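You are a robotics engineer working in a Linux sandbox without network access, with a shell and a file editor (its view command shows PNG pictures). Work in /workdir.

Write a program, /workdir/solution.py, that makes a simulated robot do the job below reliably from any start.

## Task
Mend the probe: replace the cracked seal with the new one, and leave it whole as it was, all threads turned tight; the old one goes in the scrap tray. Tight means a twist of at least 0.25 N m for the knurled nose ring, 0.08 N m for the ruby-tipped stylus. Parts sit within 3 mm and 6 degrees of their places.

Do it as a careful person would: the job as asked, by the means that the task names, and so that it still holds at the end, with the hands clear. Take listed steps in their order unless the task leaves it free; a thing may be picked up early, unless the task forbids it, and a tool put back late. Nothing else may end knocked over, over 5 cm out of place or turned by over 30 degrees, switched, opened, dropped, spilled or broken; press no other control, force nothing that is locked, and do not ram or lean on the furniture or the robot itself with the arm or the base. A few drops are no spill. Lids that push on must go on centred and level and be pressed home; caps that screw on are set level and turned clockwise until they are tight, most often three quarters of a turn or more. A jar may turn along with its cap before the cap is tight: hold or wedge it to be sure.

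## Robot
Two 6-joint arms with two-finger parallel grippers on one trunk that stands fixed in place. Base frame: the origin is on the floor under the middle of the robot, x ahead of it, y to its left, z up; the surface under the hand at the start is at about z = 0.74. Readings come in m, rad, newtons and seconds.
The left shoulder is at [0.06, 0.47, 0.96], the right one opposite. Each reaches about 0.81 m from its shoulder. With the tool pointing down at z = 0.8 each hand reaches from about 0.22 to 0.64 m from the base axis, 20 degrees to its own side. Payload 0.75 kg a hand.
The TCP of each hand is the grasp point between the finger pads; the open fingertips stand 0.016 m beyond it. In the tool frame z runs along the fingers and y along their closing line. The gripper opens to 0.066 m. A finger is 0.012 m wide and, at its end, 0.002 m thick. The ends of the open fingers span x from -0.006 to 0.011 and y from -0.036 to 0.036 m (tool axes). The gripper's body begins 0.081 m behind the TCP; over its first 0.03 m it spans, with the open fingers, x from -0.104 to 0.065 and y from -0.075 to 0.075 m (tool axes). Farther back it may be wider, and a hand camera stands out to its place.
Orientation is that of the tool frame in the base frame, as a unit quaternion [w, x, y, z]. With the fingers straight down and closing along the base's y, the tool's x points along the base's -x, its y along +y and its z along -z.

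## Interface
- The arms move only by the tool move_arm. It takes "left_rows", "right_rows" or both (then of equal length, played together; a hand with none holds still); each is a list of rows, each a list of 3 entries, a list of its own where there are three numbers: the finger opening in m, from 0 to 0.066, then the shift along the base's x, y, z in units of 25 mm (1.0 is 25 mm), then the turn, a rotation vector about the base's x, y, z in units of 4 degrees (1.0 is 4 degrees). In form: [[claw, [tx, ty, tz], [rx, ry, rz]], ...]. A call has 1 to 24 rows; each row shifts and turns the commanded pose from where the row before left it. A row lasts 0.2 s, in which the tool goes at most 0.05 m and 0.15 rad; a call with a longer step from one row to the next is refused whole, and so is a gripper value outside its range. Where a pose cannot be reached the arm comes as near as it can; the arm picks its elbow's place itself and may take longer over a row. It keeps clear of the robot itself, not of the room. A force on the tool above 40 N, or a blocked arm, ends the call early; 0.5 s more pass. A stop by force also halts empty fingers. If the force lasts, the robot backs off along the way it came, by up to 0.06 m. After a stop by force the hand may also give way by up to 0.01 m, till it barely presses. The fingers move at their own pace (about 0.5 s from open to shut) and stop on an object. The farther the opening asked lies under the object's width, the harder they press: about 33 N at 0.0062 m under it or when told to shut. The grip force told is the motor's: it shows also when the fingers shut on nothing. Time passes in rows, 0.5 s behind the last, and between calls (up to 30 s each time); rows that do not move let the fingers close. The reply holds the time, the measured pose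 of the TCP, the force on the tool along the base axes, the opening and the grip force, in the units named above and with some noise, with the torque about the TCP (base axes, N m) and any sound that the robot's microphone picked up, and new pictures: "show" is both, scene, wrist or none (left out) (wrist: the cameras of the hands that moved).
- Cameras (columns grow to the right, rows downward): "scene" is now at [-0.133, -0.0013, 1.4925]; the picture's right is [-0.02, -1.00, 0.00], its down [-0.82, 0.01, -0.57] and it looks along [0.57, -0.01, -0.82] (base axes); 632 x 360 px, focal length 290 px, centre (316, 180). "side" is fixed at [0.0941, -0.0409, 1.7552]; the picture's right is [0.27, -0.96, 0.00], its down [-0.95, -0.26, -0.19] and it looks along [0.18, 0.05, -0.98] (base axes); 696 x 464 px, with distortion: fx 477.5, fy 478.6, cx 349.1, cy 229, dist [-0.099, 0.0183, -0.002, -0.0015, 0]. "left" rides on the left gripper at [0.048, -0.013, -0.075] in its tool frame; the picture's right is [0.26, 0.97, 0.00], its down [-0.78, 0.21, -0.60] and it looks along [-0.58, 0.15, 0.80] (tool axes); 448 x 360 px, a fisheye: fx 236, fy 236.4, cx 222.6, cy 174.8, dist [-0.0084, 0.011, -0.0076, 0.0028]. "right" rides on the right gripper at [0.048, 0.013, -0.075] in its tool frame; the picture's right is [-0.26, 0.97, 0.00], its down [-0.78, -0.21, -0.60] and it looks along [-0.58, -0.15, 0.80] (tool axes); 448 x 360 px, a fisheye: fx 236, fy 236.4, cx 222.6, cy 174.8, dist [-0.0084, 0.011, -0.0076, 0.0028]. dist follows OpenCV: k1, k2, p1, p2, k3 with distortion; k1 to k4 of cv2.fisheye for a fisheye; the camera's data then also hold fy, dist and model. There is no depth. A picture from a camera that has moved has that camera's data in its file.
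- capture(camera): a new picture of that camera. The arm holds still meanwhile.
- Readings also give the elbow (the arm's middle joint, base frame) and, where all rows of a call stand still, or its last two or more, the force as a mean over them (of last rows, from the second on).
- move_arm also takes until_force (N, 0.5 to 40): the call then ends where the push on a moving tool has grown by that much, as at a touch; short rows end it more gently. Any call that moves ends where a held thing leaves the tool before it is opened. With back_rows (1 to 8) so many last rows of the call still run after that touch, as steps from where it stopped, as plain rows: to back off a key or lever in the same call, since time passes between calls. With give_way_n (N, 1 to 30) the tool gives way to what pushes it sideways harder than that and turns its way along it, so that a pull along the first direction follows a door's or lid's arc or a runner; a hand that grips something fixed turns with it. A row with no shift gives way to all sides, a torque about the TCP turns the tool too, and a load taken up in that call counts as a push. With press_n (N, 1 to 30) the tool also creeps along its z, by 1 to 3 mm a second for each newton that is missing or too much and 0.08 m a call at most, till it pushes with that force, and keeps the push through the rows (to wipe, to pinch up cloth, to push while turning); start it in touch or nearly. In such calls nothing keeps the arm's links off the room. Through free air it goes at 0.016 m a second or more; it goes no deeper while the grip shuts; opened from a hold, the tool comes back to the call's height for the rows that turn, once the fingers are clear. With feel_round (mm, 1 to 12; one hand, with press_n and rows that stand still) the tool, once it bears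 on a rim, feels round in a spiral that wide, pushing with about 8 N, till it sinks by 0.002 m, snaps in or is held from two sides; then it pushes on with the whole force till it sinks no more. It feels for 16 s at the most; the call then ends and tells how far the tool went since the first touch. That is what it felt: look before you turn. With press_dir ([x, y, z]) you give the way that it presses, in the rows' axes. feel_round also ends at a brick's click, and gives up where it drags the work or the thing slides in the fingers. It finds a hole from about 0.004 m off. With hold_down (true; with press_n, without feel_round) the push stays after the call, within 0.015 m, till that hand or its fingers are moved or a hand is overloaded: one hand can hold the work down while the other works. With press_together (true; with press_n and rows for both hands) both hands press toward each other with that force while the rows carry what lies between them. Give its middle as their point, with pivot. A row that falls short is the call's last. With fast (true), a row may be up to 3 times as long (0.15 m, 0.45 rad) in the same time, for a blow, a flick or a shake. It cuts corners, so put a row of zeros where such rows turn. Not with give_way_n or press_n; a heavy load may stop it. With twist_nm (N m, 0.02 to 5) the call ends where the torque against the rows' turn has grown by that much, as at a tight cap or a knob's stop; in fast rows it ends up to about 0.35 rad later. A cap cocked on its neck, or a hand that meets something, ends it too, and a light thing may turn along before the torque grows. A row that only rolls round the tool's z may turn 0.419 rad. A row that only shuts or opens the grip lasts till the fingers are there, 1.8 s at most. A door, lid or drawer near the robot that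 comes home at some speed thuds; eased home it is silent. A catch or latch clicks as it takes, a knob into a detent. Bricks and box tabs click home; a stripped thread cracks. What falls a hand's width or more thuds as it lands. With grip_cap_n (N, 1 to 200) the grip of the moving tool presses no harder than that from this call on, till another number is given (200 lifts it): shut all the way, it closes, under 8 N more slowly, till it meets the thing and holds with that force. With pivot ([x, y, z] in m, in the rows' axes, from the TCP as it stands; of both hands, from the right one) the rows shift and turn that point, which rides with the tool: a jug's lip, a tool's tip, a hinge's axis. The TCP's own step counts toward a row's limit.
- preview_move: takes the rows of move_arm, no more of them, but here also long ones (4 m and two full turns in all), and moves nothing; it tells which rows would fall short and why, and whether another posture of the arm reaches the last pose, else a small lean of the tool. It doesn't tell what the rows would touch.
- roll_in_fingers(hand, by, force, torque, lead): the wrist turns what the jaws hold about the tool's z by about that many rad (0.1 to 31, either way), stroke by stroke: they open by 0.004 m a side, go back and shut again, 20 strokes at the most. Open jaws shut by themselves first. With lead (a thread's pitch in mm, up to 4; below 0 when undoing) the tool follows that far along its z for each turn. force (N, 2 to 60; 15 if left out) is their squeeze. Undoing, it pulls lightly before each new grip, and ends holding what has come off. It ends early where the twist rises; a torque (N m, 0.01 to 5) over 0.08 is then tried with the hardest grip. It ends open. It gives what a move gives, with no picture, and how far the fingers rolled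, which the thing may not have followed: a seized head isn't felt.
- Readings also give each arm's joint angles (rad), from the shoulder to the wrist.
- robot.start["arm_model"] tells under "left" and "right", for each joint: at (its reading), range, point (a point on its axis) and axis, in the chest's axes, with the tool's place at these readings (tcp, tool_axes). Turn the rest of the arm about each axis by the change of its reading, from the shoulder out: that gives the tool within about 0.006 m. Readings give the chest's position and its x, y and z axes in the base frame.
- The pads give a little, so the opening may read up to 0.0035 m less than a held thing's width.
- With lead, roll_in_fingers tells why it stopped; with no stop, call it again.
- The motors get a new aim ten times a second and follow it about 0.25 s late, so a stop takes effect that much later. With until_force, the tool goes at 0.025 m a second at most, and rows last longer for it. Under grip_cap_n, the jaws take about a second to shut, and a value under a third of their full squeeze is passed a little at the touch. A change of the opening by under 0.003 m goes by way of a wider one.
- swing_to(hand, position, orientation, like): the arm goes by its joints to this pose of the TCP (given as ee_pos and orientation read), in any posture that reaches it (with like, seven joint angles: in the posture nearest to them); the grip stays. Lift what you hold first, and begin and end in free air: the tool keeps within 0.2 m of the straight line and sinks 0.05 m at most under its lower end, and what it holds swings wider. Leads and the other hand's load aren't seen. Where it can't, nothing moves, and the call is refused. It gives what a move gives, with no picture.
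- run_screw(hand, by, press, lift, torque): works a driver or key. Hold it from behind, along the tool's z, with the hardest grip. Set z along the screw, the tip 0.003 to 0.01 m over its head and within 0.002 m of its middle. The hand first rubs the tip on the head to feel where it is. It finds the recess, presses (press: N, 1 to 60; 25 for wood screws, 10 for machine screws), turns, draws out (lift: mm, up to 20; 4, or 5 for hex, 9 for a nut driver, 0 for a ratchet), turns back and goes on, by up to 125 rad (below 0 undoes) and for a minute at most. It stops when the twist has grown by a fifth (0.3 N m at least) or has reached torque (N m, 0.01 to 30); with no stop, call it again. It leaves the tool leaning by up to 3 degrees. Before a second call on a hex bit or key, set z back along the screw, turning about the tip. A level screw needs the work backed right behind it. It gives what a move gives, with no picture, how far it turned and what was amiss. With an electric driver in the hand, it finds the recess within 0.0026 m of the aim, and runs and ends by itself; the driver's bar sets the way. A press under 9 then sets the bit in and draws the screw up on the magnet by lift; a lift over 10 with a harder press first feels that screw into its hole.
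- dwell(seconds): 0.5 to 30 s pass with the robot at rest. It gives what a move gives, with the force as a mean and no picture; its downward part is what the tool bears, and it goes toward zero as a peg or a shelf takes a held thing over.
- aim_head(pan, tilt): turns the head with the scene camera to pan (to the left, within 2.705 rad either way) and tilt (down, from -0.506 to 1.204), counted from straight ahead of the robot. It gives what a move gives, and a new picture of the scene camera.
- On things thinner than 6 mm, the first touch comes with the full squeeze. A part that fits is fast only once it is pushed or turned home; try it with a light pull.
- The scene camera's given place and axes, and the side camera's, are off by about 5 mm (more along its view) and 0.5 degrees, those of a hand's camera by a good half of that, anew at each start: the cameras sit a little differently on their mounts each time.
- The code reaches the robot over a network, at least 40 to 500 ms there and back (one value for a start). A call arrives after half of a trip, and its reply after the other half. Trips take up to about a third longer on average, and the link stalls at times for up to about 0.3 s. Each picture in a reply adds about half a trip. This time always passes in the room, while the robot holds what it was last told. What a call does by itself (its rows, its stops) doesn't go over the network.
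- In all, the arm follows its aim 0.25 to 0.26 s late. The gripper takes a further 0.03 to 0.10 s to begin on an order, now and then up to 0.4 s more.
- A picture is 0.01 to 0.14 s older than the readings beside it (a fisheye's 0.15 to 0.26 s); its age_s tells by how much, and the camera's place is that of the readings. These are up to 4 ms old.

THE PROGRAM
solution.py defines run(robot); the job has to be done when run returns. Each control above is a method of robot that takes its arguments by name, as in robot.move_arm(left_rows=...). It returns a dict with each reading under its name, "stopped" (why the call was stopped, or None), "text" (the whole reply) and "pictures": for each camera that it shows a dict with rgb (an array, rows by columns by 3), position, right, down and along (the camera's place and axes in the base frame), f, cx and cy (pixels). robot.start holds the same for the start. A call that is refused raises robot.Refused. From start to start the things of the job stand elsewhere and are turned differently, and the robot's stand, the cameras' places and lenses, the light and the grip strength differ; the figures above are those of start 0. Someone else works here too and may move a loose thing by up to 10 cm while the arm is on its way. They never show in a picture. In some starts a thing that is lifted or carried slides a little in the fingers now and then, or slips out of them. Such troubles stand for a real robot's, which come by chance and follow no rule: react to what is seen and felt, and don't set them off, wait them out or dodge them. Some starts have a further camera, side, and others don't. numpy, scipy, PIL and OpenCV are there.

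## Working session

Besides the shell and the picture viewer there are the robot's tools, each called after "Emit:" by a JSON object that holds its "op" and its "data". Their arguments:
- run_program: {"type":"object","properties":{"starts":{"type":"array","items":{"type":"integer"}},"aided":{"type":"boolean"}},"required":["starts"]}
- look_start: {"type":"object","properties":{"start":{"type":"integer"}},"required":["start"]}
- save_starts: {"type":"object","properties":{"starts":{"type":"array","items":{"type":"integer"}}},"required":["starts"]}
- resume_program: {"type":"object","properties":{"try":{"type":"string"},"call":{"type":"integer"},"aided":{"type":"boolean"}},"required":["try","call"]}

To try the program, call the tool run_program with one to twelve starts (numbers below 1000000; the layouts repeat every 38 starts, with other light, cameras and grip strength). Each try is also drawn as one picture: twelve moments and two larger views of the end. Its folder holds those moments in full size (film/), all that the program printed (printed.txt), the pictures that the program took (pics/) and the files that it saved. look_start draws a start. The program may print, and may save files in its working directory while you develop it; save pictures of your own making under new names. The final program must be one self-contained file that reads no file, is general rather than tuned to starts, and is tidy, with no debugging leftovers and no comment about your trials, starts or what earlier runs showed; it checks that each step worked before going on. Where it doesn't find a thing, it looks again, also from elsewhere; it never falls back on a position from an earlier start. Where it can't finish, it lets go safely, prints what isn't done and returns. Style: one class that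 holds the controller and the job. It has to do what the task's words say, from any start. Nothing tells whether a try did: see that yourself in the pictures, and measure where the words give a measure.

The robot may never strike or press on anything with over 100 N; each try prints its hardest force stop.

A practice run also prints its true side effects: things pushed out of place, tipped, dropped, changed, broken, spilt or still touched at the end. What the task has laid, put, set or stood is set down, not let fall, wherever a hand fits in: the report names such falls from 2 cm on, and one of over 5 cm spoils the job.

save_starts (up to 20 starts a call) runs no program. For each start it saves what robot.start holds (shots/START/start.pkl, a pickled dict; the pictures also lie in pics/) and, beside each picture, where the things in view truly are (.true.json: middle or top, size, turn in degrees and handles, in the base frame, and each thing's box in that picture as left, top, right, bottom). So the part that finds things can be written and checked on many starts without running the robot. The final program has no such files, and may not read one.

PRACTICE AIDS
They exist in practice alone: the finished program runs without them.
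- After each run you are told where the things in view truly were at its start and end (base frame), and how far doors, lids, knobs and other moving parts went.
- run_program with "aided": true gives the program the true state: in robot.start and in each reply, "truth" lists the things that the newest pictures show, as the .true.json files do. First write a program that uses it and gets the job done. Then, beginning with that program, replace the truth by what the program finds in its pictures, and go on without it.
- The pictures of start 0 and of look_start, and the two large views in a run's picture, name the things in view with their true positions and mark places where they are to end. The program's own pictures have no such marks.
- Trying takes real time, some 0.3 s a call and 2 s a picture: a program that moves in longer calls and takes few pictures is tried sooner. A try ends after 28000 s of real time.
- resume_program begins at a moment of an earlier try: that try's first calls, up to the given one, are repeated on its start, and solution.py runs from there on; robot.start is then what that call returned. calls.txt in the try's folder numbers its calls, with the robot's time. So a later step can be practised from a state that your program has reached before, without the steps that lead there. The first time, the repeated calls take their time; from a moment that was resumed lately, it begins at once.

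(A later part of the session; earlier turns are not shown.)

```bash
cd /workdir && cat src/c_ctl.py
```

```text
class Mender:
    """The controller of both arms, and the job."""

    def __init__(self, robot):
        self.robot = robot
        self.state = robot.start
        self.hands = {}
        for name in ('left', 'right'):
            model = robot.start['arm_model'][name]
            chest = np.array(robot.start['chest position'])
            hand = SimpleNamespace(name=name, model=model, chest=chest, shoulder=chest + model['point'][1],
                                   opening=OPEN, slack=np.zeros(6), bias=np.zeros(6), drag=[], load=None,
                                   table=None, parked=False)
            hand.aim = DOWN
            hand.mount = inverse(self.reading(hand)) @ make_view(robot.start['pictures'][name]).pose
            self.hands[name] = hand
        self.stylus = make_part('stylus', 'ruby', (5.5, 48), 16.7, 40, 111, (0.5, 4.5), STYLUS, LOOSE_STYLUS, 4, 0.08)
        self.ring = make_part('nose ring', 'black', (48, 15), 47.6, 66, 86, (0.5, 9), RING, LOOSE_RING, 3, 0.25)
        self.old_seal = make_part('cracked seal', 'brown', (32, 7), 30.4, 52, 94, (3, 3), [(SEAL, 'brown')])
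        self.new_seal = make_part('new seal', 'green', (32, 7), 30.4, 52, 94, (3, 3), [(SEAL, 'green')])
        self.parts = [self.stylus, self.ring, self.old_seal, self.new_seal]
        self.worker = self.probe = self.tray = self.leaflet = self.bare = self.top = None

    # ------------------------------------------------------------ readings

    def read(self, hand, what):
        return np.array(self.state[f'{hand.name}_{what}'], float)

    def reading(self, hand):
        return frame(Rotation.from_quat(np.roll(self.read(hand, 'orientation'), -1)).as_matrix(),
                     self.read(hand, 'ee_pos'))

    def heading(self, hand, position):
        """The turn about the vertical that points x from the shoulder at position."""
        out = position[:2] - hand.shoulder[:2]
        return turn(np.arctan2(out[1], out[0]) * UP)

    def corrected(self, hand, pose, sign=1):
        """A read pose with the error that the camera last found taken out (sign -1: put back in)."""
        tilt = turn(sign * self.heading(hand, pose[:3, 3]) @ hand.bias[3:])
        return frame(tilt @ pose[:3, :3], pose[:3, 3] + sign * hand.bias[:3])

    def pose(self, hand):
        return self.corrected(hand, self.reading(hand))

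    def rolled(self, hand, pose):
        """How far the wrist is rolled at pose, anticlockwise from above."""
        across = self.heading(hand, pose[:3, 3]).T @ pose[:3, 1]
        return np.arctan2(-across[0], across[1])

    def stretch(self, hand, pose):
        """The distance from shoulder to wrist at pose."""
        return length(apply(self.corrected(hand, pose, -1), -WRIST * UP) - hand.shoulder)

    def kinematics(self, hand, angles):
        """The tool's pose and its Jacobian at these joint angles."""
        model, chain, lines = hand.model, frame(position=hand.chest), []
        for angle, joint in zip(angles, JOINTS):
            axis, point = unit(np.array(model['axis'][joint])), np.array(model['point'][joint])
            lines.append((chain[:3, :3] @ axis, apply(chain, point)))
            swing = turn(axis * (angle - model['at'][joint]))
            chain = chain @ frame(swing, point - swing @ point)
        tool = chain @ frame(turn(rotvec(np.array(model['tool_axes']).T)), model['tcp'])
        return tool, np.array([np.r_[np.cross(axis, tool[:3, 3] - point), axis] for axis, point in lines]).T

    def holds(self, hand, part):
        return abs(self.read(hand, 'finger_gap') - part.width) < 3 * MM

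    # ------------------------------------------------------------ motion

    def call(self, control, **arguments):
        self.state = getattr(self.robot, control)(**arguments)
        return self.state

    def sag(self, hand):
        """The turn by which the commanded pose lies above the arm as it hangs in its soft joints."""
        return SAG * np.cross(self.read(hand, 'ee_pos') - hand.shoulder, UP)

    def step(self, hand, move=np.zeros(6), pace=0.03, swing=0.14, rest=0, **options):
        """Shift and turn the commanded pose by move, at pace metres and swing radians a row."""
        move = np.asarray(move, float)
        count = max(1, int(np.ceil(max(length(move[:3]) / pace, length(move[3:]) / swing))))
        row = [hand.opening, (move[:3] / count / 0.025).tolist(), (np.degrees(move[3:]) / count / 4).tolist()]
        rows = [row] * count + [[hand.opening, [0, 0, 0], [0, 0, 0]]] * rest
        for first in range(0, len(rows), 24):
            if self.call('move_arm', **{hand.name + '_rows': rows[first:first + 24]}, **options)['stopped']:
                break
        hand.aim = turn(move[3:]) @ hand.aim
        read = self.reading(hand)[:3, :3]
        if 'now the measured one' in self.state['text'] or length(rotvec(hand.aim @ read.T)) > 0.1:
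            hand.aim = turn(self.sag(hand)) @ read
        if hand.load and not self.holds(hand, hand.load):
            raise Mishap(f'the {hand.load.name} slipped')

    def nudge(self, hand, move, **options):
        """A step that also takes up the slack of the joints that change direction."""
        before = self.read(hand, 'joint angles')[JOINTS]
        tool, jacobian = self.kinematics(hand, before)
        reach = length(tool[:2, 3] - WRIST * tool[:2, 2] - hand.shoulder[:2])
        width = SLACK * [1, reach / 0.5, 1, 1, 1, 1]
        torques = -(jacobian[:3].T + np.cross(jacobian[3:].T, -WRIST * tool[:3, 2])) @ self.read(hand, 'wrist_force')
        hand.slack[1:3] = (torques[1:3] + [0.9 * reach, 0.2]) / STIFFNESS
        weighted = jacobian.T * [1, 1, 1, 0.04, 0.04, 0.04]
        wanted = np.linalg.solve(weighted @ jacobian + 2e-5 * np.eye(6), weighted @ move)
        extra = (np.sign(wanted) * width - hand.slack) * np.clip(abs(wanted) / 0.004, 0, 1)
        self.step(hand, move + jacobian @ extra, **options)
        went = self.read(hand, 'joint angles')[JOINTS] - before
        hand.slack = np.where(abs(went) > 0.005, np.sign(went) * width,
                              np.clip(hand.slack + wanted + extra - went, -width, width))

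    def go(self, hand, goal, within=3 * MM, tries=9, **options):
        """Bring the tool to goal, correcting by the readings till it is there."""
        goal = self.in_reach(hand, goal)
        for attempt in range(tries + 1):
            pose = self.pose(hand)
            miss = difference(goal, pose)
            if attempt == tries or (length(miss[:2]) < within + attempt * 0.15 * MM and abs(miss[2]) < max(within, 1.5 * MM)
                                    and length(miss[3:5]) < 0.008 + 5 * within and abs(miss[5]) < 0.1):
                break
            if length(miss[3:]) > 0.15:
                sweep = self.heading(hand, goal[:3, 3]) @ self.heading(hand, pose[:3, 3]).T
                lead = sweep @ hand.aim @ pose[:3, :3].T @ sweep.T
                miss[3:] = rotvec(lead @ goal[:3, :3] @ hand.aim.T)
            if attempt < 2 or length(miss[3:5]) > 0.02 or abs(miss[2]) > 4 * MM:
                self.nudge(hand, miss * (1 if attempt < 2 else 0.7), **options)
            else:
                self.step(hand, miss * [0.7, 0.7, 0.5, 0.5, 0.5, 0.5], **options)
            if self.state['stopped']:
                raise Mishap(f'the {hand.name} arm was stopped')
        if length(miss[:3]) > 2 * within + 3 * MM:
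            raise Mishap(f'the {hand.name} arm did not get to its place')

    def roll(self, hand, angle, swing=0.4, **options):
        """Roll the wrist, anticlockwise from above."""
        self.step(hand, np.r_[0, 0, 0, -angle * hand.aim[:, 2]], swing=swing, **options)

    def rise(self, hand, height):
        """Draw the tool back along its own axis to a height above the table."""
        pose = self.pose(hand)
        way = pose[:3, 2] / pose[2, 2] if pose[2, 2] > -0.99 else UP
        if pose[2, 3] < TABLE + height - 10 * MM:
            self.go(hand, shifted(pose, way * (TABLE + height - pose[2, 3])), 8 * MM)

    def travel(self, hand, goal, within=8 * MM):
        """Go to a pose above the things on the table, with the other arm out of the way."""
        for other in self.hands.values():
            if other is not hand:
                self.park(other)
        hand.parked = False
        self.rise(hand, self.headroom())
        angle = self.rolled(hand, goal) - self.rolled(hand, self.pose(hand))
        if abs(angle) > 1:
            self.roll(hand, angle)
        self.go(hand, goal, within)

    def park(self, hand):
        if not hand.parked:
            self.rise(hand, self.headroom())
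            self.roll(hand, -self.rolled(hand, self.pose(hand)))
            self.go(hand, self.upright(hand, hand.shoulder * [1, 1.06, 1] + [0.16, 0, 0.09]), 20 * MM, pace=0.04)
            hand.parked = True

    def grip(self, hand, opening):
        hand.opening = opening
        self.step(hand, rest=1)

    def ease(self, hand):
        """Take the push off the tool and set it upright where it stands."""
        rotation = turn(0.7 * self.sag(hand) + np.cross(UP, self.pose(hand)[:3, 2])) @ self.reading(hand)[:3, :3]
        try:
            self.call('swing_to', hand=hand.name, position=(self.read(hand, 'ee_pos') + 6 * MM * UP).tolist(),
                      orientation=np.roll(Rotation.from_matrix(rotation).as_quat(), 1).tolist(),
                      like=self.read(hand, 'joint angles').tolist())
            hand.aim = rotation
        except self.robot.Refused:
            self.nudge(hand, np.r_[2 * MM * UP, 0, 0, 0])

    # ------------------------------------------------------------ planning

    def headroom(self):
        """The height at which the tool passes over the probe."""
        return CLEAR if self.stylus.place is None else CARRY

    def upright(self, hand, position, roll=0.0, lean=0.0):
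        return frame(self.heading(hand, position) @ turn(roll * UP) @ turn([0, -lean, 0]) @ DOWN, position)

    def in_reach(self, hand, pose):
        """pose, leaning outward as far as the arm's reach asks."""
        lean = turn(self.heading(hand, pose[:3, 3]) @ [0, -0.004, 0])
        for _ in range(250):
            if self.stretch(hand, pose) > STRETCH:
                pose = frame(lean @ pose[:3, :3], pose[:3, 3])
        return pose

    def grasp(self, hand, part, foot, roll=0.0, lean=0.0):
        """The tool's pose that holds a part standing on foot."""
        pose = self.upright(hand, foot + (part.hold[1] + 4 * MM * abs(lean)) * UP, roll, lean)
        return pose @ frame(position=(-part.hold[0], 0, -TIP))

    def obstacles(self, hand, but=None):
        """Points on all that the gripper must not meet."""
        rim = lambda x, y, z: np.vstack([between((-x, s * y, z), (x, s * y, z), 12) for s in (-1, 1)]
                                        + [between((s * x, -y, z), (s * x, y, z), 12) for s in (-1, 1)]) * MM
        tip = 162 if self.stylus.place is None else 117
        column = lathe((32, 52), (24, 75), (24, 109 if self.ring.place is None else 94), (5, 117), (3, tip), sides=12)
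        back = np.cross(UP, unit(self.leaflet[0] - self.leaflet[1])) * 0.135 + 0.265 * UP
        foot = between(*self.leaflet, 25) - back * [0.1, 0.1, 0]
        points = [apply(self.probe, np.vstack([rim(45, 42, 35), rim(67, 12, 6), column])),
                  apply(self.tray, rim(54, 44, 28)), between(foot, foot + back, 18),
                  between(between((0.19, -0.6, TABLE), (0.19, 0.6, TABLE), 60), between(
                      (0.19, -0.6, TABLE + 0.09), (0.19, 0.6, TABLE + 0.09), 60), 4) + hand.bias[:3]]
        points += [part.place + corners[::4] for part in self.parts for corners, _ in part.loose
                   if part is not but and part.place is not None]
        return np.vstack(points)

    def stance(self, hand, part, foot, leans=(0.0,)):
        """The best way for a hand to hold a part at foot, and its merit: clear of things, upright, unrolled."""
        points = self.obstacles(hand, part)
        points = points[np.argsort(length(points - foot - 0.1 * UP))[:700]]
        best = None, -np.inf
        for lean in leans:
            for roll in np.radians(np.arange(-150, 151, 15)):
                pose = self.grasp(hand, part, foot, roll, lean)
                cost = abs(lean) * (1 + abs(roll)) + 0.05 * abs(roll)
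                if 2 - cost > best[1] and self.stretch(hand, pose) < STRETCH - 4 * MM:
                    room = min(clearance(pose @ frame(position=-back * UP), part.opening, points) for back in (0, 0.05, 0.1))
                    best = max(best, (pose, 2 * min(room / (16 * MM), 1) - cost), key=lambda choice: choice[1])
        return best

    def free_spot(self, part, hands):
        """A bare place near the probe at which each of these hands can stand a part and take it."""
        room = cv2.distanceTransform(self.bare, cv2.DIST_L2, 5) * 0.005 / 0.04
        room = np.minimum(room, length(GRID - self.probe[:3, 3]) / 0.12)
        room = np.minimum(room, length(GRID - self.tray[:3, 3]) / 0.1)
        for other in self.parts:
            if other is not part and other.place is not None:
                room = np.minimum(room, length(GRID - other.place) / 0.08)
        merit = np.minimum(room, 1) - length(GRID - self.probe[:3, 3])
        for hand, limit in zip(hands, (0.575, 0.6)):
            merit -= 5 * np.maximum(length((GRID - hand.bias[:3] - hand.shoulder)[..., :2]) - limit, 0)
            merit -= 10 * np.maximum(0.255 + hand.bias[0] - GRID[..., 0], 0)
        places = GRID[::3, ::3].reshape(-1, 3)
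        merit = merit[::3, ::3].ravel()
        return places[max(np.argsort(-merit)[:8], key=lambda index: merit[index] + 0.3 * sum(
            self.stance(hand, part, places[index], LEANS)[1] for hand in hands))]

    # ------------------------------------------------------------ seeing

    def look(self, hand):
        """A picture of the hand's camera, taken once the arm has come to rest."""
        self.step(hand, show='wrist')
        view = make_view(self.state['pictures'][hand.name])
        for corners, _ in fingers(float(self.read(hand, 'finger_gap')))[::2]:
            for shares in ((0, 0.6), (0.6, 1.2), (1.2, 1.6)):
                piece = np.vstack([corners[:4] + (corners[4:] - corners[:4]) * share for share in shares])
                hide(view, apply(inverse(hand.mount), piece))
        view.pose = self.pose(hand) @ hand.mount
        return view

    def overview(self, pan=0.0, tilt=0.95):
        """A picture of the whole table with both arms aside, and its colours."""
        for hand in self.hands.values():
            self.park(hand)
        view = make_view(self.call('aim_head', pan=pan, tilt=tilt)['pictures']['scene'])
        return view, colours(view, table_colour(view, GRID[32:80, 100:180]))

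    def survey(self):
        """Find the probe, the tray, the leaflet, the new seal and the bare table."""
        for pan, tilt in ((0, 0.95), (0.3, 0.85), (-0.3, 0.85), (0, 1.15)):
            view, masks = self.overview(pan, tilt)
            self.probe = find_red(view, masks, BODY + raised(RING, self.ring.seat))
            self.tray = find_red(view, masks, TRAY)
            if self.probe is not None and self.tray is not None:
                self.bare, self.top, self.leaflet = find_leaflet(view, masks)
                self.new_seal.place = next(iter(spots(view, masks, 'green', *self.new_seal.mark)), None)
                return
        raise Mishap('the probe and the scrap tray were not both found')

    def calibrate(self, hand):
        """Find how the hand's camera sits, from its fingers, and how far the arm's readings are off."""
        out = (self.probe[:3, 3] - hand.shoulder) * [1, 1, 0]
        position = self.probe[:3, 3] - unit(out) * max(length(out) - 0.56, 0.02) + 0.22 * UP
        self.travel(hand, self.upright(hand, position))
        view = self.look(hand)
        view.hidden[:] = False
        nominal = inverse(hand.mount)
        shape = [(apply(nominal, corners), channel) for corners, channel in fingers(OPEN)]
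        pose, share, _ = fit_shape(view, shape, frame(), [3 * MM, 3 * MM, 5 * MM] + [0.004] * 3, (16, 12, 8, 5, 3, 2, 2))
        if share > 0.7:
            hand.mount = inverse(pose @ nominal)
        for roll in (0, 0.5, -0.5):
            self.go(hand, self.upright(hand, position, roll), 10 * MM)
            view = self.look(hand)
            if self.sight_probe(hand, view, [self.ring, self.stylus], shift=0.03, tilt=0.08, span=90):
                hand.table = table_colour(view, GRID[self.bare > 0])
                return
        raise Mishap(f'the {hand.name} camera does not find the probe')

    def sight_probe(self, hand, view, parts, shift=5 * MM, tilt=0.003, span=20):
        """Measure the tool's true pose against the probe, which is screwed to the table."""
        shape = BODY + [solid for part in parts for solid in raised(part.fitted, part.seat)]
        guess = inverse(view.pose) @ self.probe
        freedom = [shift] * 3 + [tilt, tilt, 0.06]
        seen, share, count = max((fit_shape(view, shape, start, freedom)
                                  for start in (guess, slide_onto(view, shape, guess, span))), key=lambda fit: fit[1])
        if share < 0.55 or count < 50:
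            return False
        view.pose = self.probe @ inverse(seen)
        hand.bias = difference(view.pose @ inverse(hand.mount), self.reading(hand))
        hand.bias[3:] = self.heading(hand, self.read(hand, 'ee_pos')).T @ hand.bias[3:]
        return True

    def sight_part(self, hand, part, floor=0.0):
        """Look for a part standing loose; notes where it is."""
        view = self.look(hand)
        places = spots(view, colours(view, hand.table), part.colour, *part.mark)[:5]
        places += [] if part.place is None else [part.place * [1, 1, 0] + (TABLE + floor) * UP]
        fits = [fit_shape(view, part.loose, inverse(view.pose) @ frame(position=place),
                          [0.01, 0.01, 0.005, 0.005, 0.005, 0], (6, 4, 3, 2, 2)) for place in places]
        seen, share, count = max(fits, key=lambda fit: fit[1] * (fit[2] > 12), default=(None, 0, 0))
        if share < 0.45 or count <= 12:
            return False
        part.place = (view.pose @ seen)[:3, 3]
        return True

    def sight_load(self, hand, view):
        """Measure how the held part sits in the fingers, and mask it out of the view."""
        part = hand.load
        seen, share, _ = fit_shape(view, part.loose, inverse(hand.mount) @ part.in_hand,
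                                   [2 * MM, 0.5 * MM, 2 * MM, 0.005, 0.01, 0])
        if share > 0.4:
            part.in_hand = hand.mount @ seen
        for corners, _ in part.loose:
            hide(view, apply(inverse(hand.mount) @ part.in_hand, corners))
        return share > 0.4

    def sight_fitted(self, view, part):
        """How far above its seat a part is on the probe; None if it is not on it."""
        seat = inverse(view.pose) @ shifted(self.probe, part.seat * UP)
        seen, share, count = fit_shape(view, part.fitted, seat, [0.5 * MM, 0.5 * MM, 3 * MM, 0.005, 0.005, 0])
        return (inverse(seat) @ seen)[2, 3] if share > 0.35 and count > 12 else None
```

```bash
cd /workdir && cat src/d_job.py
```

```text
    # ------------------------------------------------------------ on the table

    def best_hand(self, part, foot, preferred):
        """The hand that handles a part at foot best, and its pose there."""
        choices = [(hand, *self.stance(hand, part, foot, LEANS)) for hand in self.hands.values()]
        hand, pose, _ = max(choices, key=lambda choice: choice[2] + 0.35 * (choice[0] is preferred))
        if pose is None:
            raise Mishap(f'the place of the {part.name} is out of reach')
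        return hand, pose

    def hover(self, hand, pose):
        """Travel to where the tool's axis, as it lies at pose, is at travelling height."""
        self.travel(hand, shifted(pose, pose[:3, 2] / pose[2, 2] * (TABLE + self.headroom() - pose[2, 3])))

    def guesses(self, part):
        """Places to look for a part: where it was, where the head sees its like, then all over the table."""
        last = self.probe[:3, 3] if part.place is None else part.place
        if part.place is not None:
            yield last
        colour, mark = ('steel', (18 * MM, 10 * MM)) if part is self.stylus else (part.colour, part.mark)
        yield from sorted(spots(*self.overview(), colour, *mark), key=lambda place: length(place - last))[:3]
        sweep = GRID[30:100:22, ::25][self.top[30:100:22, ::25] > 0]
        yield from sweep[np.argsort(length(sweep - last))[:14]]

    def find(self, part):
        for place in self.guesses(part):
            hand = min(self.hands.values(), key=lambda hand: length(place - hand.shoulder) + 0.1 * hand.parked)
            out = (place - hand.shoulder) * [1, 1, 0]
            position = hand.shoulder * [1, 1, 0] + unit(out) * min(length(out) - 0.03, 0.56)
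            self.travel(hand, self.upright(hand, position + (TABLE + self.headroom()) * UP))
            self.grip(hand, OPEN)
            if self.sight_part(hand, part):
                return
        raise Mishap(f'the {part.name} was not found')

    def close_on(self, hand, part, foot):
        """Shut the fingers on a part standing on foot."""
        pose = self.pose(hand)
        self.grip(hand, 0.0)
        if not self.holds(hand, part):
            self.grip(hand, 0.0)
        if not self.holds(hand, part):
            self.grip(hand, part.opening)
            raise Mishap(f'the fingers missed the {part.name}')
        lean = np.arctan2(pose[2, 0], -pose[2, 2])
        part.in_hand = frame(turn([0, -lean, 0]) @ DOWN, apply(inverse(pose), foot) * [1, 0, 1])
        hand.load = part

    def pick_up(self, part, preferred):
        """Take a part from the table, looking again on the way in case it has been moved."""
        self.find(part)
        hand, pose = self.best_hand(part, part.place * [1, 1, 0] + TABLE * UP, preferred)
        offset = shifted(pose, -(part.place * [1, 1, 0] + TABLE * UP))
        hand.opening = part.opening
        self.hover(hand, pose)
        for back, within in ((45 * MM, 4 * MM), (18 * MM, 2 * MM), (0, 1.5 * MM), (0, 2 * MM)):
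            before = part.place
            if not self.sight_part(hand, part) or length((part.place - before)[:2]) > 6 * MM + back / 2:
                raise Mishap(f'the {part.name} is not where it was')
            self.go(hand, shifted(offset, part.place - back * pose[:3, 2]), within)
        self.close_on(hand, part, part.place)
        self.rise(hand, self.headroom())
        return hand

    def put_down(self, hand, foot):
        """Stand the held part on foot, let go once it bears, and see that it stands there."""
        part = hand.load
        lean = np.arctan2(-part.in_hand[0, 2], -part.in_hand[2, 2])
        pose, _ = self.stance(hand, part, foot, LEANS if part is self.old_seal else [lean])
        if pose is None:
            pose = self.in_reach(hand, self.grasp(hand, part, foot, 0, lean))
        self.hover(hand, pose)
        self.sight_load(hand, self.look(hand))
        self.go(hand, shifted(pose, foot + 12 * MM * UP - (pose @ part.in_hand)[:3, 3]), 4 * MM)
        self.step(hand, rest=16, press_n=2, press_dir=[0, 0, -1])
        part.place = (self.pose(hand) @ part.in_hand)[:3, 3]
        hand.load = None
        self.grip(hand, min(part.opening, part.width + 16 * MM))
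        self.rise(hand, 70 * MM)
        return self.sight_part(hand, part, foot[2] - TABLE)

    def fetch(self, part, taker):
        """Get a part into a hand that points straight down, by way of the table where need be."""
        for _ in range(3):
            hand = next((hand for hand in self.hands.values() if hand.load is part), None) or self.pick_up(part, taker)
            if hand is taker and (abs(part.in_hand[0, 2]) < 0.05 or part is self.old_seal):
                return
            self.put_down(hand, self.free_spot(part, [taker] if hand is taker else [taker, hand]))
        raise Mishap(f'the {part.name} did not get into the {taker.name} hand')

    def scrap(self, part):
        """Lay a part in the scrap tray."""
        hand, pose = self.best_hand(part, apply(self.tray, 4 * MM * UP), self.worker)
        self.fetch(part, hand)
        self.hover(hand, pose)
        view = self.look(hand)
        self.sight_load(hand, view)
        guess = slide_onto(view, TRAY, inverse(view.pose) @ self.tray, 30)
        seen, share, count = fit_shape(view, TRAY, guess, [0.02, 0.02, 0.003, 0.005, 0.005, 0.1])
        if share < 0.5 or count < 30:
            tray = find_red(*self.overview(), TRAY)
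            self.tray = self.tray if tray is None else tray
            raise Mishap('the scrap tray is not where it was')
        self.tray = view.pose @ seen
        stands = self.put_down(hand, apply(self.tray, 4 * MM * UP))
        if not stands or (abs(apply(inverse(self.tray), part.place)[:2]) > [40 * MM, 30 * MM]).any():
            raise Mishap(f'the {part.name} is not in the tray')

    # ------------------------------------------------------------ at the probe

    def under(self, part):
        """The parts that show on the probe below a part."""
        return [self.ring] if part is self.stylus else []

    def inspect(self, part, roll):
        """Look at the probe from above; gives how far a part is above its seat, or None."""
        hand = self.worker
        hand.opening = part.opening
        height = CLEAR if part is self.stylus else CARRY
        self.rise(hand, height)
        for aside in (0, 0.6, 1.2):
            self.travel(hand, self.upright(hand, apply(self.probe, height * UP), roll - aside * np.copysign(1, roll)), 5 * MM)
            view = self.look(hand)
            if self.sight_probe(hand, view, self.under(part)):
                return self.sight_fitted(view, part)
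        raise Mishap('the camera does not find the probe')

    def take_hold(self, part, roll, look=True):
        """Grip a part on the probe, in line with its axis."""
        hand, foot = self.worker, apply(self.probe, part.seat * UP)
        pose = self.grasp(hand, part, foot, roll)
        for above in (45 * MM, 15 * MM) if look else ():
            self.go(hand, shifted(pose, above * UP))
            self.sight_probe(hand, self.look(hand), self.under(part) + [part] * bool(part.thread))
        self.go(hand, pose, 1.5 * MM)
        self.close_on(hand, part, foot)

    def wind_back(self, part, roll):
        """Let go of a part on the probe, roll the wrist back and take hold again."""
        hand = self.worker
        hand.load = None
        self.grip(hand, part.opening)
        self.roll(hand, roll - self.rolled(hand, self.pose(hand)))
        hand.drag.append(abs(self.read(hand, 'ft_torque')[2]))
        self.take_hold(part, roll, look=False)

    def comes_off(self):
        """Pull lightly at the held part; tells whether it follows."""
        hand = self.worker
        before = self.pose(hand)[2, 3]
        self.nudge(hand, np.r_[8 * MM * UP, 0, 0, 0], rest=1)
        for _ in range(3):
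            if self.pose(hand)[2, 3] - before < 6 * MM and self.read(hand, 'wrist_force')[2] > -14:
                self.step(hand, np.r_[5 * MM * UP, 0, 0, 0], rest=1)
        return self.pose(hand)[2, 3] - before >= 6 * MM

    def remove(self, part):
        """Take a part off the probe; the stylus and the ring are stood aside."""
        hand, roll = self.worker, -STROKE if part.thread else 0.0
        if hand.load is not part:
            if self.inspect(part, roll) is None:
                if part.place is None:
                    raise Mishap(f'the {part.name} does not show on the probe')
                return self.find(part)
            self.take_hold(part, roll)
            if part.thread:
                self.unscrew(part)
            part.place = self.probe[:3, 3]
            self.nudge(hand, np.r_[25 * MM * UP, 0, 0, 0], pace=5 * MM)
            self.rise(hand, CARRY)
        if part.thread and not self.put_down(hand, self.free_spot(part, [hand])):
            self.find(part)

    def unscrew(self, part):
        for _ in range(int(part.thread / STROKE)):
            self.roll(self.worker, 0.4, swing=0.14)
            if self.read(self.worker, 'ft_torque')[2] < -0.7:
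                raise Mishap(f'the {part.name} does not turn')
            self.roll(self.worker, 2 * STROKE - 0.4)
            part.engaged -= 2 * STROKE
            if part.engaged < 0 and self.comes_off():
                part.engaged = 0.0
                return
            self.wind_back(part, -STROKE)
        raise Mishap(f'the {part.name} does not come off')

    def set_on(self, part):
        """Bring the held part onto the probe's axis and feel it down to where it belongs."""
        hand, roll = self.worker, STROKE if part.thread else 0.0
        entry = 110 * MM if part is self.ring else 124 * MM
        self.travel(hand, self.upright(hand, apply(self.probe, CARRY * UP), roll))
        for height, within in ((entry + 12 * MM, 2 * MM), (entry, 1 * MM)):
            view = self.look(hand)
            self.sight_load(hand, view)
            self.sight_probe(hand, view, self.under(part))
            self.go(hand, self.upright(hand, apply(self.probe, height * UP), roll) @ frame(position=-part.in_hand[:3, 3]), within)
        self.step(hand, rest=8, press_n=4, feel_round=4)
        self.ease(hand)
        if (self.pose(hand) @ part.in_hand)[2, 3] > TABLE + part.seat + 7 * MM:
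            raise Mishap(f'the {part.name} does not go on')
        if part.thread:
            self.roll(hand, -STROKE, swing=0.3, press_n=3)
            self.ease(hand)
            if self.comes_off():
                raise Mishap(f'the thread of the {part.name} did not take')
            part.engaged = STROKE
        part.place = hand.load = None
        self.grip(hand, part.opening)

    def twist(self, part, angle):
        """Turn the held part clockwise; gives the twist with which it resists."""
        hand = self.worker
        self.roll(hand, -angle)
        part.engaged += angle
        return self.read(hand, 'ft_torque')[2] - np.median(hand.drag)

    def tighten(self, part):
        """Run a part down its thread and turn it till it resists with about twice the twist asked."""
        hand, twists = self.worker, [0.0]
        while part.engaged < 2 * part.thread:
            room = self.rolled(hand, self.pose(hand)) + STROKE
            to_seat = part.thread - part.engaged
            if room < 0.1 or (to_seat > 0.9 and to_seat < 1.1 and room < 2):
                self.wind_back(part, STROKE)
                twists = [0.0]
            else:
                twists.append(self.twist(part, min(room, max(to_seat - 1, 0.06 if twists[-1] > part.tight else 0.2))))
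                if min(twists[-2:]) > 1.5 * part.tight + 0.03:
                    return
        raise Mishap(f'the {part.name} does not get tight')

    def refit(self, part):
        """Put a part on the probe, turn it tight if it has a thread, and see that it is seated."""
        hand, roll = self.worker, STROKE if part.thread else 0.0
        if not part.engaged:
            self.fetch(part, hand)
            self.set_on(part)
        elif self.inspect(part, roll) is None:
            part.engaged = 0.0
            raise Mishap(f'the {part.name} is not on the probe')
        if part.thread:
            self.wind_back(part, roll)
            self.tighten(part)
            hand.load = None
            self.grip(hand, part.opening)
        above = self.inspect(part, np.clip(self.rolled(hand, self.pose(hand)), -STROKE, STROKE))
        if above is None or above > 3 * MM:
            raise Mishap(f'the {part.name} is not seated')

    # ------------------------------------------------------------ the job

    def recover(self):
        """After a mishap: note a part that has left the fingers, and get the hands up."""
        for hand in self.hands.values():
            if hand.load and (hand.load.engaged or not self.holds(hand, hand.load)):
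                part, hand.load = hand.load, None
                if not part.engaged:
                    part.place = self.pose(hand)[:3, 3] * [1, 1, 0] + TABLE * UP
                self.grip(hand, part.opening)
            if not hand.parked:
                self.rise(hand, self.headroom())

    def persist(self, action, *arguments, tries=5):
        for attempt in range(tries):
            try:
                if attempt:
                    self.recover()
                return action(*arguments)
            except (Mishap, self.robot.Refused) as mishap:
                self.note(mishap)
                if attempt == tries - 1:
                    raise

    def note(self, mishap):
        print(f'{mishap}')

    def prepare(self):
        self.survey()
        helper, self.worker = sorted(self.hands.values(), key=lambda hand: -length(self.probe[:3, 3] - hand.shoulder))
        self.calibrate(helper)
        self.calibrate(self.worker)
        self.go(self.worker, self.upright(self.worker, apply(self.probe, 0.195 * UP)), 5 * MM)
        self.sight_probe(self.worker, self.look(self.worker), [self.ring, self.stylus], shift=0.01, tilt=0.03)

    def let_go(self):
        """Leave things safe: nothing in the fingers, both arms aside."""
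        self.recover()
        for hand in self.hands.values():
            if hand.load:
                self.put_down(hand, self.free_spot(hand.load, [hand]))
        for hand in self.hands.values():
            self.park(hand)

    def steps(self):
        return [('find the probe', self.prepare),
                ('take the stylus off', self.remove, self.stylus),
                ('take the nose ring off', self.remove, self.ring),
                ('take the cracked seal off', self.remove, self.old_seal),
                ('put the cracked seal in the scrap tray', self.scrap, self.old_seal),
                ('fit the new seal', self.refit, self.new_seal),
                ('screw the nose ring tight', self.refit, self.ring),
                ('screw the stylus tight', self.refit, self.stylus)]

    def mend(self, done=0):
        steps = self.steps()
        try:
            for self.done in range(done, len(steps)):
                self.persist(*steps[self.done][1:])
            print('The probe is mended.')
        except (Mishap, self.robot.Refused) as mishap:
            print(f'Stopped: {mishap}. Not done: ' + '; '.join(step[0] for step in steps[self.done:]))
        try:
            self.persist(self.let_go, tries=3)
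        except (Mishap, self.robot.Refused) as mishap:
            print(f'The hands could not be cleared: {mishap}.')


def run(robot):
    Mender(robot).mend()
```

```bash
cd /workdir && cat src/b_vis.py
```

```text
# ---------------------------------------------------------------- pictures

def make_view(picture):
    rgb = cv2.GaussianBlur(np.asarray(picture['rgb'], np.float32), (0, 0), 0.7)
    red, green, blue = cv2.split(rgb)
    axes = np.array([picture['right'], picture['down'], picture['along']]).T
    return SimpleNamespace(
        rgb=rgb, pose=frame(turn(rotvec(axes)), picture['position']),
        focal=np.array([picture['f'], picture.get('fy', picture['f'])]),
        centre=np.array([picture['cx'], picture['cy']]),
        lens=np.r_[np.asarray(picture['dist'])[::-1], 1] if picture.get('model') == 'fisheye' else None,
        hidden=np.zeros(red.shape, bool),
        channels=dict(red=red - green, ruby=red - green, grey=green - red, green=green - red,
                      steel=1.5 * blue - red, brown=green - 2.5 * blue, light=(red + green + blue) / 3, black=-red))


def project(view, points):
    """Pixels of points given in the camera's frame."""
    points = np.atleast_2d(points)
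    off = length(points[:, :2]) + 1e-12
    angle = np.arctan2(off, points[:, 2])
    if view.lens is None:
        radius = np.tan(np.minimum(angle, 1.5))
    else:
        radius = angle * np.polyval(view.lens, angle ** 2)
    return points[:, :2] * (radius / off)[:, None] * view.focal + view.centre


def rays(view, pixels):
    """Directions of pixels in the camera's frame."""
    flat = (np.atleast_2d(pixels) - view.centre) / view.focal
    radius = length(flat) + 1e-12
    angle = np.arctan(radius)
    for _ in range(0 if view.lens is None else 6):
        angle = radius / np.polyval(view.lens, angle ** 2)
    return np.c_[flat * (np.sin(angle) / radius)[:, None], np.cos(angle)]


def pixel_values(image, pixels):
    rows = np.clip(np.rint(pixels[..., 1]), 0, image.shape[0] - 1).astype(int)
    columns = np.clip(np.rint(pixels[..., 0]), 0, image.shape[1] - 1).astype(int)
    return image[rows, columns]


def in_picture(view, pixels):
    return ((pixels > 3) & (pixels < np.array(view.hidden.shape[::-1]) - 4)).all(-1)


def hide(view, corners):
    """Mark what a convex solid (camera frame) covers in the picture."""
    cover = np.zeros(view.hidden.shape, np.uint8)
    cv2.fillConvexPoly(cover, cv2.convexHull(np.rint(project(view, corners)).astype(np.int32)), 1)
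    view.hidden |= cv2.dilate(cover, np.ones((7, 7))) > 0


def outline(view, shape, pose, spacing=3.0):
    """Visible outline of a shape at pose (camera frame): channel, points, pixels, normals."""
    hulls = []
    for corners, _ in shape:
        seen = apply(pose, corners)
        flat = seen[:, :2] / np.maximum(seen[:, 2:], 1e-3)
        order = cv2.convexHull(flat.astype(np.float32), returnPoints=False)[:, 0]
        sides = np.roll(flat[order], -1, 0) - flat[order]
        outward = unit(np.c_[sides[:, 1], -sides[:, 0]])
        hulls.append((corners[order], outward, (flat[order] * outward).sum(1)))
    pieces = []
    for index, (_, channel) in enumerate(shape):
        if channel is None:
            continue
        loop = np.vstack([hulls[index][0], hulls[index][0][:1]])
        way = np.r_[0, np.cumsum(length(np.diff(project(view, apply(pose, loop)), axis=0)) + 1e-9)]
        count = int(np.clip(way[-1] / spacing, 10, 200))
        at = (np.arange(count) + 0.5) / count * way[-1]
        side = np.searchsorted(way, at) - 1
        along = np.diff(loop, axis=0)[side]
        points = loop[side] + along * ((at - way[side]) / np.diff(way)[side])[:, None]
        seen = apply(pose, points)
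        pixels = project(view, seen)
        keep = (seen[:, 2] > 0.01) & in_picture(view, pixels) & ~pixel_values(view.hidden, pixels)
        flat = seen[:, :2] / np.maximum(seen[:, 2:], 1e-3)
        for other, (_, outward, offset) in enumerate(hulls):
            if other > index or (other < index and shape[other][1] == channel):
                keep &= (flat @ outward.T - offset).max(1) > 2 / view.focal[0]
        tangent = project(view, apply(pose, points + unit(along) * 1e-4)) - pixels
        if keep.any():
            normals = unit(np.c_[tangent[:, 1], -tangent[:, 0]])
            pieces.append((channel, points[keep], pixels[keep], normals[keep]))
    return pieces


def find_edges(image, pixels, normals, reach):
    """Where, along each normal, the image falls most steeply, and by how much."""
    steps = np.arange(-reach - 1.5, reach + 1.6, 0.5)
    spots = pixels[:, None] + normals[:, None] * steps[None, :, None]
    values = map_coordinates(image, [spots[..., 1], spots[..., 0]], order=1, mode='nearest')
    fall = values[:, :-4] - values[:, 4:]
    before, here, after, steps = fall[:, :-2], fall[:, 1:-1], fall[:, 2:], steps[3:-3]
    peaks = here * ((here >= before) & (here >= after))
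    best = np.arange(len(pixels)), np.argmax(peaks * np.exp(-0.5 * (steps / reach) ** 2), 1)
    bend = np.minimum(before[best] - 2 * here[best] + after[best], -1e-6)
    offset = steps[best[1]] + np.clip(0.25 * (before[best] - after[best]) / bend, -0.5, 0.5)
    return pixels + normals * offset[:, None], peaks[best]


def slide_onto(view, shape, pose, span):
    """Slide a shape over the picture, by up to span pixels, to where its outline fits best."""
    pieces = outline(view, shape, pose, 5.0)
    if not pieces:
        return pose
    steps = np.arange(-span, span + 1, 2.0)
    shifts = np.stack(np.meshgrid(steps, steps), -1).reshape(-1, 1, 2)
    score = 0
    for channel, _, pixels, normals in pieces:
        inner, outer = (pixel_values(view.channels[channel], pixels + shifts + side * normals) for side in (-3, 3))
        score = score + np.clip(inner - outer, -10, 35).sum(1)
    middle = np.vstack([piece[2] for piece in pieces]).mean(0)
    old, new = rays(view, [middle, middle + shifts[np.argmax(score), 0]])
    distance = length(apply(pose, np.vstack([piece[1] for piece in pieces]).mean(0)))
    return shifted(pose, (new - old) * distance)


def fit_shape(view, shape, pose, freedom, reaches=(9, 6, 4, 3, 2, 2)):
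    """Fit a shape's outline to the picture.

    freedom is how far the pose may be off: shifts along and turns about the shape's own axes.
    Gives the pose, the share of the visible outline that fits, and that outline's point count.
    """
    def moved(change):
        return pose @ frame(turn(change[3:] * freedom[3:]), change[:3] * freedom[:3])

    freedom, change = np.asarray(freedom, float), np.zeros(6)
    for reach in reaches:
        pieces = outline(view, shape, moved(change))
        if not pieces:
            return pose, 0.0, 0
        found = [find_edges(view.channels[channel], pixels, normals, reach) for channel, _, pixels, normals in pieces]
        points, normals = (np.vstack([piece[k] for piece in pieces]) for k in (1, 3))
        edges, strength = (np.concatenate([pair[k] for pair in found]) for k in (0, 1))

        def misses(change):
            return ((project(view, apply(moved(change), points)) - edges) * normals).sum(1)

        scale = max(0.4, reach / 5)
        for _ in range(3):
            miss = misses(change)
            slope = np.array([misses(change + step) - miss for step in np.eye(6) * 1e-3]).T * 1e3
            weight = (strength > 7) * np.minimum(strength / 25, 1) ** 2 / (scale ** 2 + miss ** 2) / 4
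            change = change - np.linalg.solve(slope.T @ (slope * weight[:, None]) + np.eye(6),
                                              slope.T @ (weight * miss) + change)
    return moved(change), float(np.mean((abs(misses(change)) < 0.9) & (strength > 7))), len(points)



def on_table(view, pixels, height=0.0):
    """Where the rays through pixels reach a height above the table."""
    ways = rays(view, pixels) @ view.pose[:3, :3].T
    return view.pose[:3, 3] + ways * (TABLE + height - view.pose[2, 3]) / np.minimum(ways[:, 2:], -1e-3)


def values_at(view, image, points):
    """An image's values at points of the base frame, and which of these the picture holds."""
    pixels = project(view, apply(inverse(view.pose), points))
    return pixel_values(image, pixels), in_picture(view, pixels) & ~pixel_values(view.hidden, pixels)


def table_colour(view, points):
    samples, shown = values_at(view, view.rgb, points.reshape(-1, 3))
    return np.median(samples[shown] if shown.any() else samples, 0)


def colours(view, table):
    """Masks of the job's colours, judged against the table's colour in that camera."""
    tint = np.log((view.rgb + 4) / (table + 4))
    warm, light, cool = tint[..., 0] - tint[..., 1], tint[..., 1], tint[..., 2] - tint[..., 1]
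    masks = dict(table=(abs(warm) < 0.07) & (abs(cool) < 0.1) & (light > -1),
                 paper=(abs(warm + 0.16) < 0.08) & (cool > 0.1) & (light > -0.3),
                 steel=(warm < -0.04) & (cool > 0.07) & (light > -1),
                 black=(abs(warm + 0.15) < 0.2) & (light < -0.8),
                 brown=(abs(warm - 0.25) < 0.17) & (cool < -0.13) & (light < -0.25),
                 red=warm > 0.17, ruby=(warm > 0.4) & (cool > 0.1), green=warm < -0.45)
    return {name: mask & ~view.hidden for name, mask in masks.items()}


def spots(view, masks, colour, width, height):
    """Where on the table patches of a colour lie that may be a thing of this width, largest first."""
    count, labels, stats, middles = cv2.connectedComponentsWithStats(masks[colour].astype(np.uint8))
    found = []
    for index in sorted(range(1, count), key=lambda index: -stats[index, 4])[:30]:
        place = on_table(view, middles[index], height)[0]
        size = width * view.focal[0] / length(place - view.pose[:3, 3])
        if max(3, 0.1 * size ** 2) < stats[index, 4] < 2.5 * size ** 2 + 10:
            patch = (labels == index).astype(np.uint8)
            around = cv2.dilate(patch, np.ones((13, 13))) > cv2.dilate(patch, np.ones((5, 5)))
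            if masks['table'][around].mean() > 0.2 and place[0] < 0.8 and abs(place[1]) < 0.6:
                found.append(place - height * UP)
    return found


def find_red(view, masks, shape):
    """The pose on the table at which a shape's red faces cover a red patch, or None."""
    def drawn(pose):
        image = np.zeros(view.hidden.shape, np.uint8)
        for corners, channel in shape:
            pixels = project(view, apply(inverse(view.pose) @ pose, corners))
            cv2.fillConvexPoly(image, cv2.convexHull(np.int32(pixels * 16)), int(channel == 'red'), shift=4)
        return image > 0

    def middle(mask):
        return on_table(view, np.argwhere(mask).mean(0)[::-1], 25 * MM)[0]

    labels = cv2.connectedComponents(cv2.dilate(masks['red'].astype(np.uint8), np.ones((3, 3))))[1]
    best = None, 0.0
    for place in spots(view, masks, 'red', 0.1, 25 * MM):
        patch = masks['red'] & np.isin(labels, labels[drawn(frame(position=place))])
        for yaw in np.radians(np.arange(0, 180, 5)):
            pose = frame(turn(yaw * UP), place)
            pose = shifted(pose, middle(patch) - middle(drawn(pose)))
            mask = drawn(pose)
            best = max(best, (pose, (mask & patch).sum() / (mask | patch).sum()), key=lambda match: match[1])
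    if best[1] < 0.68:
        return None
    return view.pose @ fit_shape(view, shape, inverse(view.pose) @ best[0], [0.01, 0.01, 0, 0, 0, 0.2], (2, 2, 2))[0]


def find_leaflet(view, masks):
    """The table's outline in the scene picture, and the two ends of the leaflet's foot on it."""
    table, shown = values_at(view, masks['table'], GRID.reshape(-1, 3))
    bare = cv2.morphologyEx((table & shown).reshape(GRID.shape[:2]).astype(np.uint8), cv2.MORPH_OPEN, np.ones((5, 5)))
    top = cv2.fillConvexPoly(np.zeros_like(bare), cv2.convexHull(largest_patch(bare)), 1)
    paper = values_at(view, masks['paper'], GRID.reshape(-1, 3))[0].reshape(top.shape) & cv2.erode(top, np.ones((5, 5)))
    patch = largest_patch(cv2.morphologyEx(paper, cv2.MORPH_OPEN, np.ones((2, 2))))
    columns, rows = cv2.convexHull(patch)[:, 0].T
    corners = GRID[rows, columns]
    chords = [(a, b) for a in corners for b in corners if np.cross(unit(b - a), corners - a)[:, 2].max() < 12 * MM]
    return bare & top, top, min(chords, key=lambda ends: np.cross(ends[1] - ends[0], unit(ends[0] - view.pose[:3, 3]))[2])


def largest_patch(mask):
    contours = cv2.findContours(mask, cv2.RETR_EXTERNAL, cv2.CHAIN_APPROX_SIMPLE)[0]
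    return max(contours, key=cv2.contourArea, default=np.zeros((1, 1, 2), np.int32))
```

```bash
cd /workdir && cat src/dev.py mk.py job.py ed.py l && ls runs | tail -12
```

```text
import zlib, pickle, time, traceback
np.set_printoptions(precision=2, suppress=True, linewidth=200)
class Dev(Mender):
    def __init__(s, robot):
        s.f = open('log.txt', 'w'); s.n = 0; s.views = []; s.snaps = {}; s.rec = []
        outer = s
        class R:
            Refused = robot.Refused; start = robot.start
            def __getattr__(_, name):
                def f(**k):
                    outer.snap(); outer.n += 1
                    r = getattr(robot, name)(**k)
                    if r.get('pictures'):
                        outer.pic = list(r['pictures'].values())[0]
                    if name == 'aim_head': pickle.dump((outer.pic, getattr(outer, 'known', {})), open('scene%d.pkl' % outer.n, 'wb'))
                    if name == 'capture':
                        b = outer.brief(r)
                        if b: outer.log('   truth', b)
                    return r
                return f
        if STATE:
            s.__dict__.update(pickle.loads(zlib.decompress(STATE))); s.robot = R()
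        else:
            super().__init__(R()); s.log(s.brief(robot.start))
    def log(s, *a): print(s.n, *a, file=s.f, flush=True)
    def where(s, hand):
        p = s.pose(hand); o = s.probe[:3, 3] if s.probe is not None else 0
        return 'p%s tilt%s q6 %.2f gap %.1f/%.0fN F%s T%s' % (np.round((p[:3, 3] - o) * 1e3, 1), np.round(np.degrees(p[:2, 2]), 1), s.read(hand, 'joint angles')[6], s.read(hand, 'finger_gap') * 1e3, s.read(hand, 'finger_force'), s.read(hand, 'wrist_force').round(0).astype(int), s.read(hand, 'ft_torque'))
    def call(s, control, **k):
        r = super().call(control, **k)
        h = k.get('hand') or ('left' if 'left_rows' in k else 'right')
        s.rec.append((s.n, control, k, {a: b for a, b in r.items() if a.startswith(h) or a in ('t', 'stopped', 'truth')}))
        extra = [l for l in r['text'].split('\n') if not l.startswith(('left_', 'right_', 'chest', 'head', 't:')) and 'joints allow' not in l and 'mean' not in l and 'stops so far' not in l]
        if k.get('show'): b = s.brief(r); b and s.log('   truth', b); return r
        s.log(' ', control[:4], h[0], {a: (round(b, 3) if isinstance(b, float) else b) for a, b in k.items() if not a.endswith('rows') and a not in ('hand', 'position', 'orientation', 'like')} or '', 't%.0f' % r['t'], s.where(s.hands[h]), ' | '.join(extra).replace('the commanded pose is now the measured one', 'RESET').replace('hand out of reach, approached as far as the arm can', 'OOR')[:260], s.brief(r))
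        return r
    def look(s, hand, *a, **k):
        v = super().look(hand, *a, **k)
        s.views.append(dict(n=s.n, hand=hand.name, rgb=np.array(s.pic['rgb']), load=hand.load and (hand.load.name, hand.load.in_hand), table=hand.table, pose=v.pose, focal=v.focal, centre=v.centre, lens=v.lens, hidden=np.packbits(v.hidden), mount=hand.mount, tool=s.pose(hand), probe=s.probe, gap=float(s.read(hand, 'finger_gap')), truth=dict(getattr(s, 'known', {})), reading=s.reading(hand), bias=hand.bias.copy()))
        return v
    def snap(s):
        d = {k: v for k, v in s.__dict__.items() if k not in ('f', 'views', 'robot', 'snaps', 'rec', 'pic')}
        d['state'] = {k: v for k, v in s.state.items() if k != 'pictures'}
        s.snaps[s.n] = zlib.compress(pickle.dumps(d), 1)
    def checkpoint(s, name): s.log('CHECKPOINT', name)
    def truth(s, cam):
        r = s.robot.capture(camera=cam)
        s.log('TRUTH', s.brief(r))
    def brief(s, r):
        out = ''
        if not hasattr(s, 'last'): s.last = {}
        if not hasattr(s, 'known'): s.known = {}
        for t in r.get('truth') or []:
            s.known[t['name']] = t
            if any(w in t['name'] for w in ('seal', 'nose ring', 'stylus', 'scrap tray', 'leaflet')) and 'centre' in t:
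                if not hasattr(s, 'origin'): s.origin = np.array([q for q in r['truth'] if 'nose ring' in q['name']][0]['centre'][:2] + [TABLE])
                o = s.origin
                x = '%s%s y%d t%d' % (t['name'][:3], np.rint((np.array(t['centre']) - o) * 1e3).astype(int), t['yaw'], t['tilt'])
                if s.last.get(t['name']) != x: out += ' <' + x + '>'
                s.last[t['name']] = x
        return out
    def finish(s):
        pickle.dump(s.rec, open('rec.pkl', 'wb')); s.snap(); pickle.dump(s.snaps, open('snaps.pkl', 'wb')); pickle.dump(s.views, open('views.pkl', 'wb')); s.f.close()
    def note(s, mishap): s.log('MISHAP', mishap); print(s.n, mishap)
_fits = []
_fit_shape = fit_shape
def fit_shape(*a, **k):
    r = _fit_shape(*a, **k); _fits.append('%.2f/%d' % r[1:]); return r
def _wrap(name):
    def f(s, *a, **k):
        del _fits[:]
        r = getattr(Mender, name)(s, *a, **k)
        o = s.probe[:3, 3]
        x = ('bias %s %s' % (np.round(a[0].bias[:3] * 1e3, 1), np.round(np.degrees(a[0].bias[3:]), 1)) if name == 'sight_probe' else
             '%s %s' % (a[1].name, a[1].place is not None and np.round((a[1].place - o) * 1e3, 1)) if name == 'sight_part' else
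             '%s %s' % (np.round(a[0].load.in_hand[:3, 3] * 1e3, 1), np.round(np.degrees(a[0].load.in_hand[:2, 2]), 1)) if name == 'sight_load' else '')
        s.log(name.upper(), np.round((r - o) * 1e3) if name == 'free_spot' else round(r * 1e3, 1) if isinstance(r, float) else r, x, *_fits[:6])
        return r
    setattr(Dev, name, f)
for _n in ('sight_probe', 'sight_part', 'sight_load', 'sight_fitted', 'comes_off', 'free_spot', 'twist'): _wrap(_n)
def _enter(name):
    def f(s, *a, **k):
        s.log('>>', name, *[x.name for x in a if hasattr(x, 'name')])
        return getattr(Mender, name)(s, *a, **k)
    setattr(Dev, name, f)
for _n in ('calibrate', 'find', 'pick_up', 'put_down', 'scrap', 'remove', 'set_on', 'tighten', 'refit', 'recover', 'let_go'): _enter(_n)
def run(robot):
    m = Dev(robot)
    try: experiment(m)
    except Exception: m.log(traceback.format_exc()); print(traceback.format_exc()[-600:])
    finally: m.finish()
import sys,glob
core=''.join(open(f).read() for f in sorted(glob.glob('src/?_*.py')))
open('core.py','w').write(core)
if sys.argv[1]=='final': open('solution.py','w').write(core.rstrip()+'\n'); sys.exit()
import pickle,zlib
st='None' if len(sys.argv)<3 else repr(zlib.compress(open(sys.argv[2],'rb').read())) if sys.argv[2].endswith('pkl') else repr(pickle.load(open('runs/%s/snaps.pkl'%sys.argv[2],'rb'))[int(sys.argv[3])])
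open('solution.py','w').write(core+'\nSTATE='+st+'\n'+open('src/dev.py').read()+open(sys.argv[1]).read())
def experiment(m):
    m.mend(getattr(m,'done',0))
import glob
def rep(a,b,n=1):
    fs=[f for f in sorted(glob.glob('src/*.py')) if a in open(f).read()]
    assert len(fs)==1,(len(fs),a[:80]); s=open(fs[0]).read(); assert n==0 or s.count(a)==n,(s.count(a),a[:80])
    open(fs[0],'w').write(s.replace(a,b))
def fun(name,new):
    import re
    for f in sorted(glob.glob('src/?_*.py')):
        s=open(f).read(); m=re.search(r'^( *)def %s\(.*?(?=\n\n+\1(def |# ---|[A-Z])|\n\n\n|\n*\Z)'%name,s,re.S|re.M)
        if m: open(f,'w').write(s[:m.start()]+new.strip('\n')+s[m.end():]); return
    assert 0,name
#!/bin/bash
./lg.sh $1 $2 $3 400 | sed -e 's/T\[[^ ]* [^ ]* \([^]]*\)\]/T\1/; s/gap //; s/ t[0-9]* p/ p/; s/SIGHT_//; s/True //; s/tilt//; s/q6 /q/; s/\/3[0-9]N//; s/\/0N//; s/stopped in row [0-9]* ://; s/  */ /g' | cut -c1-${4:-200}
020_start86
020_start87
021_start0
022_start0
023_start0
023_start22
023_start3
023_start8
024_start0
024_start22
024_start3
024_start8
```

```bash
cd /workdir && cat lg.sh; grep -n '>>\|MISHAP' runs/024_start8/log.txt | cut -c1-100 | head -50
```

```text
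#!/bin/bash
# lg.sh run from to width
awk -v a=${2:-0} -v b=${3:-99999} '($1+0>=a && $1+0<=b) || ($1+0==0 && a>0 && b==99999)' runs/$1/log.txt | sed -e 's/  */ /g; s/\[ /[/g; s/ \]/]/g; s/ move / /; s/grip_cap_n/cap/; s/the [a-z]* tool went since the first touch/went/; s/(left hand)//; s/(right hand)//; s/(the readings are from after the stop)//' -e "s/'//g" | cut -c1-${4:-260}
7:5 >> calibrate left
11:9 >> calibrate right
19:17 >> remove stylus
74:68 >> put_down right
84:76 >> remove nose ring
129:117 >> put_down right
141:127 >> remove cracked seal
155:139 >> scrap cracked seal
160:142 >> put_down right
167:148 >> refit new seal
168:148 >> pick_up new seal right
169:148 >> find new seal
188:166 >> set_on new seal
204:178 >> refit nose ring
205:178 >> pick_up nose ring right
206:178 >> find nose ring
222:193 >> set_on nose ring
239:205 MISHAP the nose ring does not go on
240:205 >> recover
242:206 >> refit nose ring
243:206 >> set_on nose ring
255:214 MISHAP the nose ring does not go on
256:214 >> recover
258:215 >> refit nose ring
259:215 >> set_on nose ring
271:222 MISHAP the nose ring does not go on
272:222 >> recover
274:223 >> refit nose ring
275:223 >> set_on nose ring
290:233 MISHAP the nose ring does not go on
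291:233 >> recover
293:234 >> refit nose ring
294:234 >> set_on nose ring
308:243 MISHAP the nose ring does not go on
309:243 >> let_go
310:243 >> recover
314:245 >> put_down right
```

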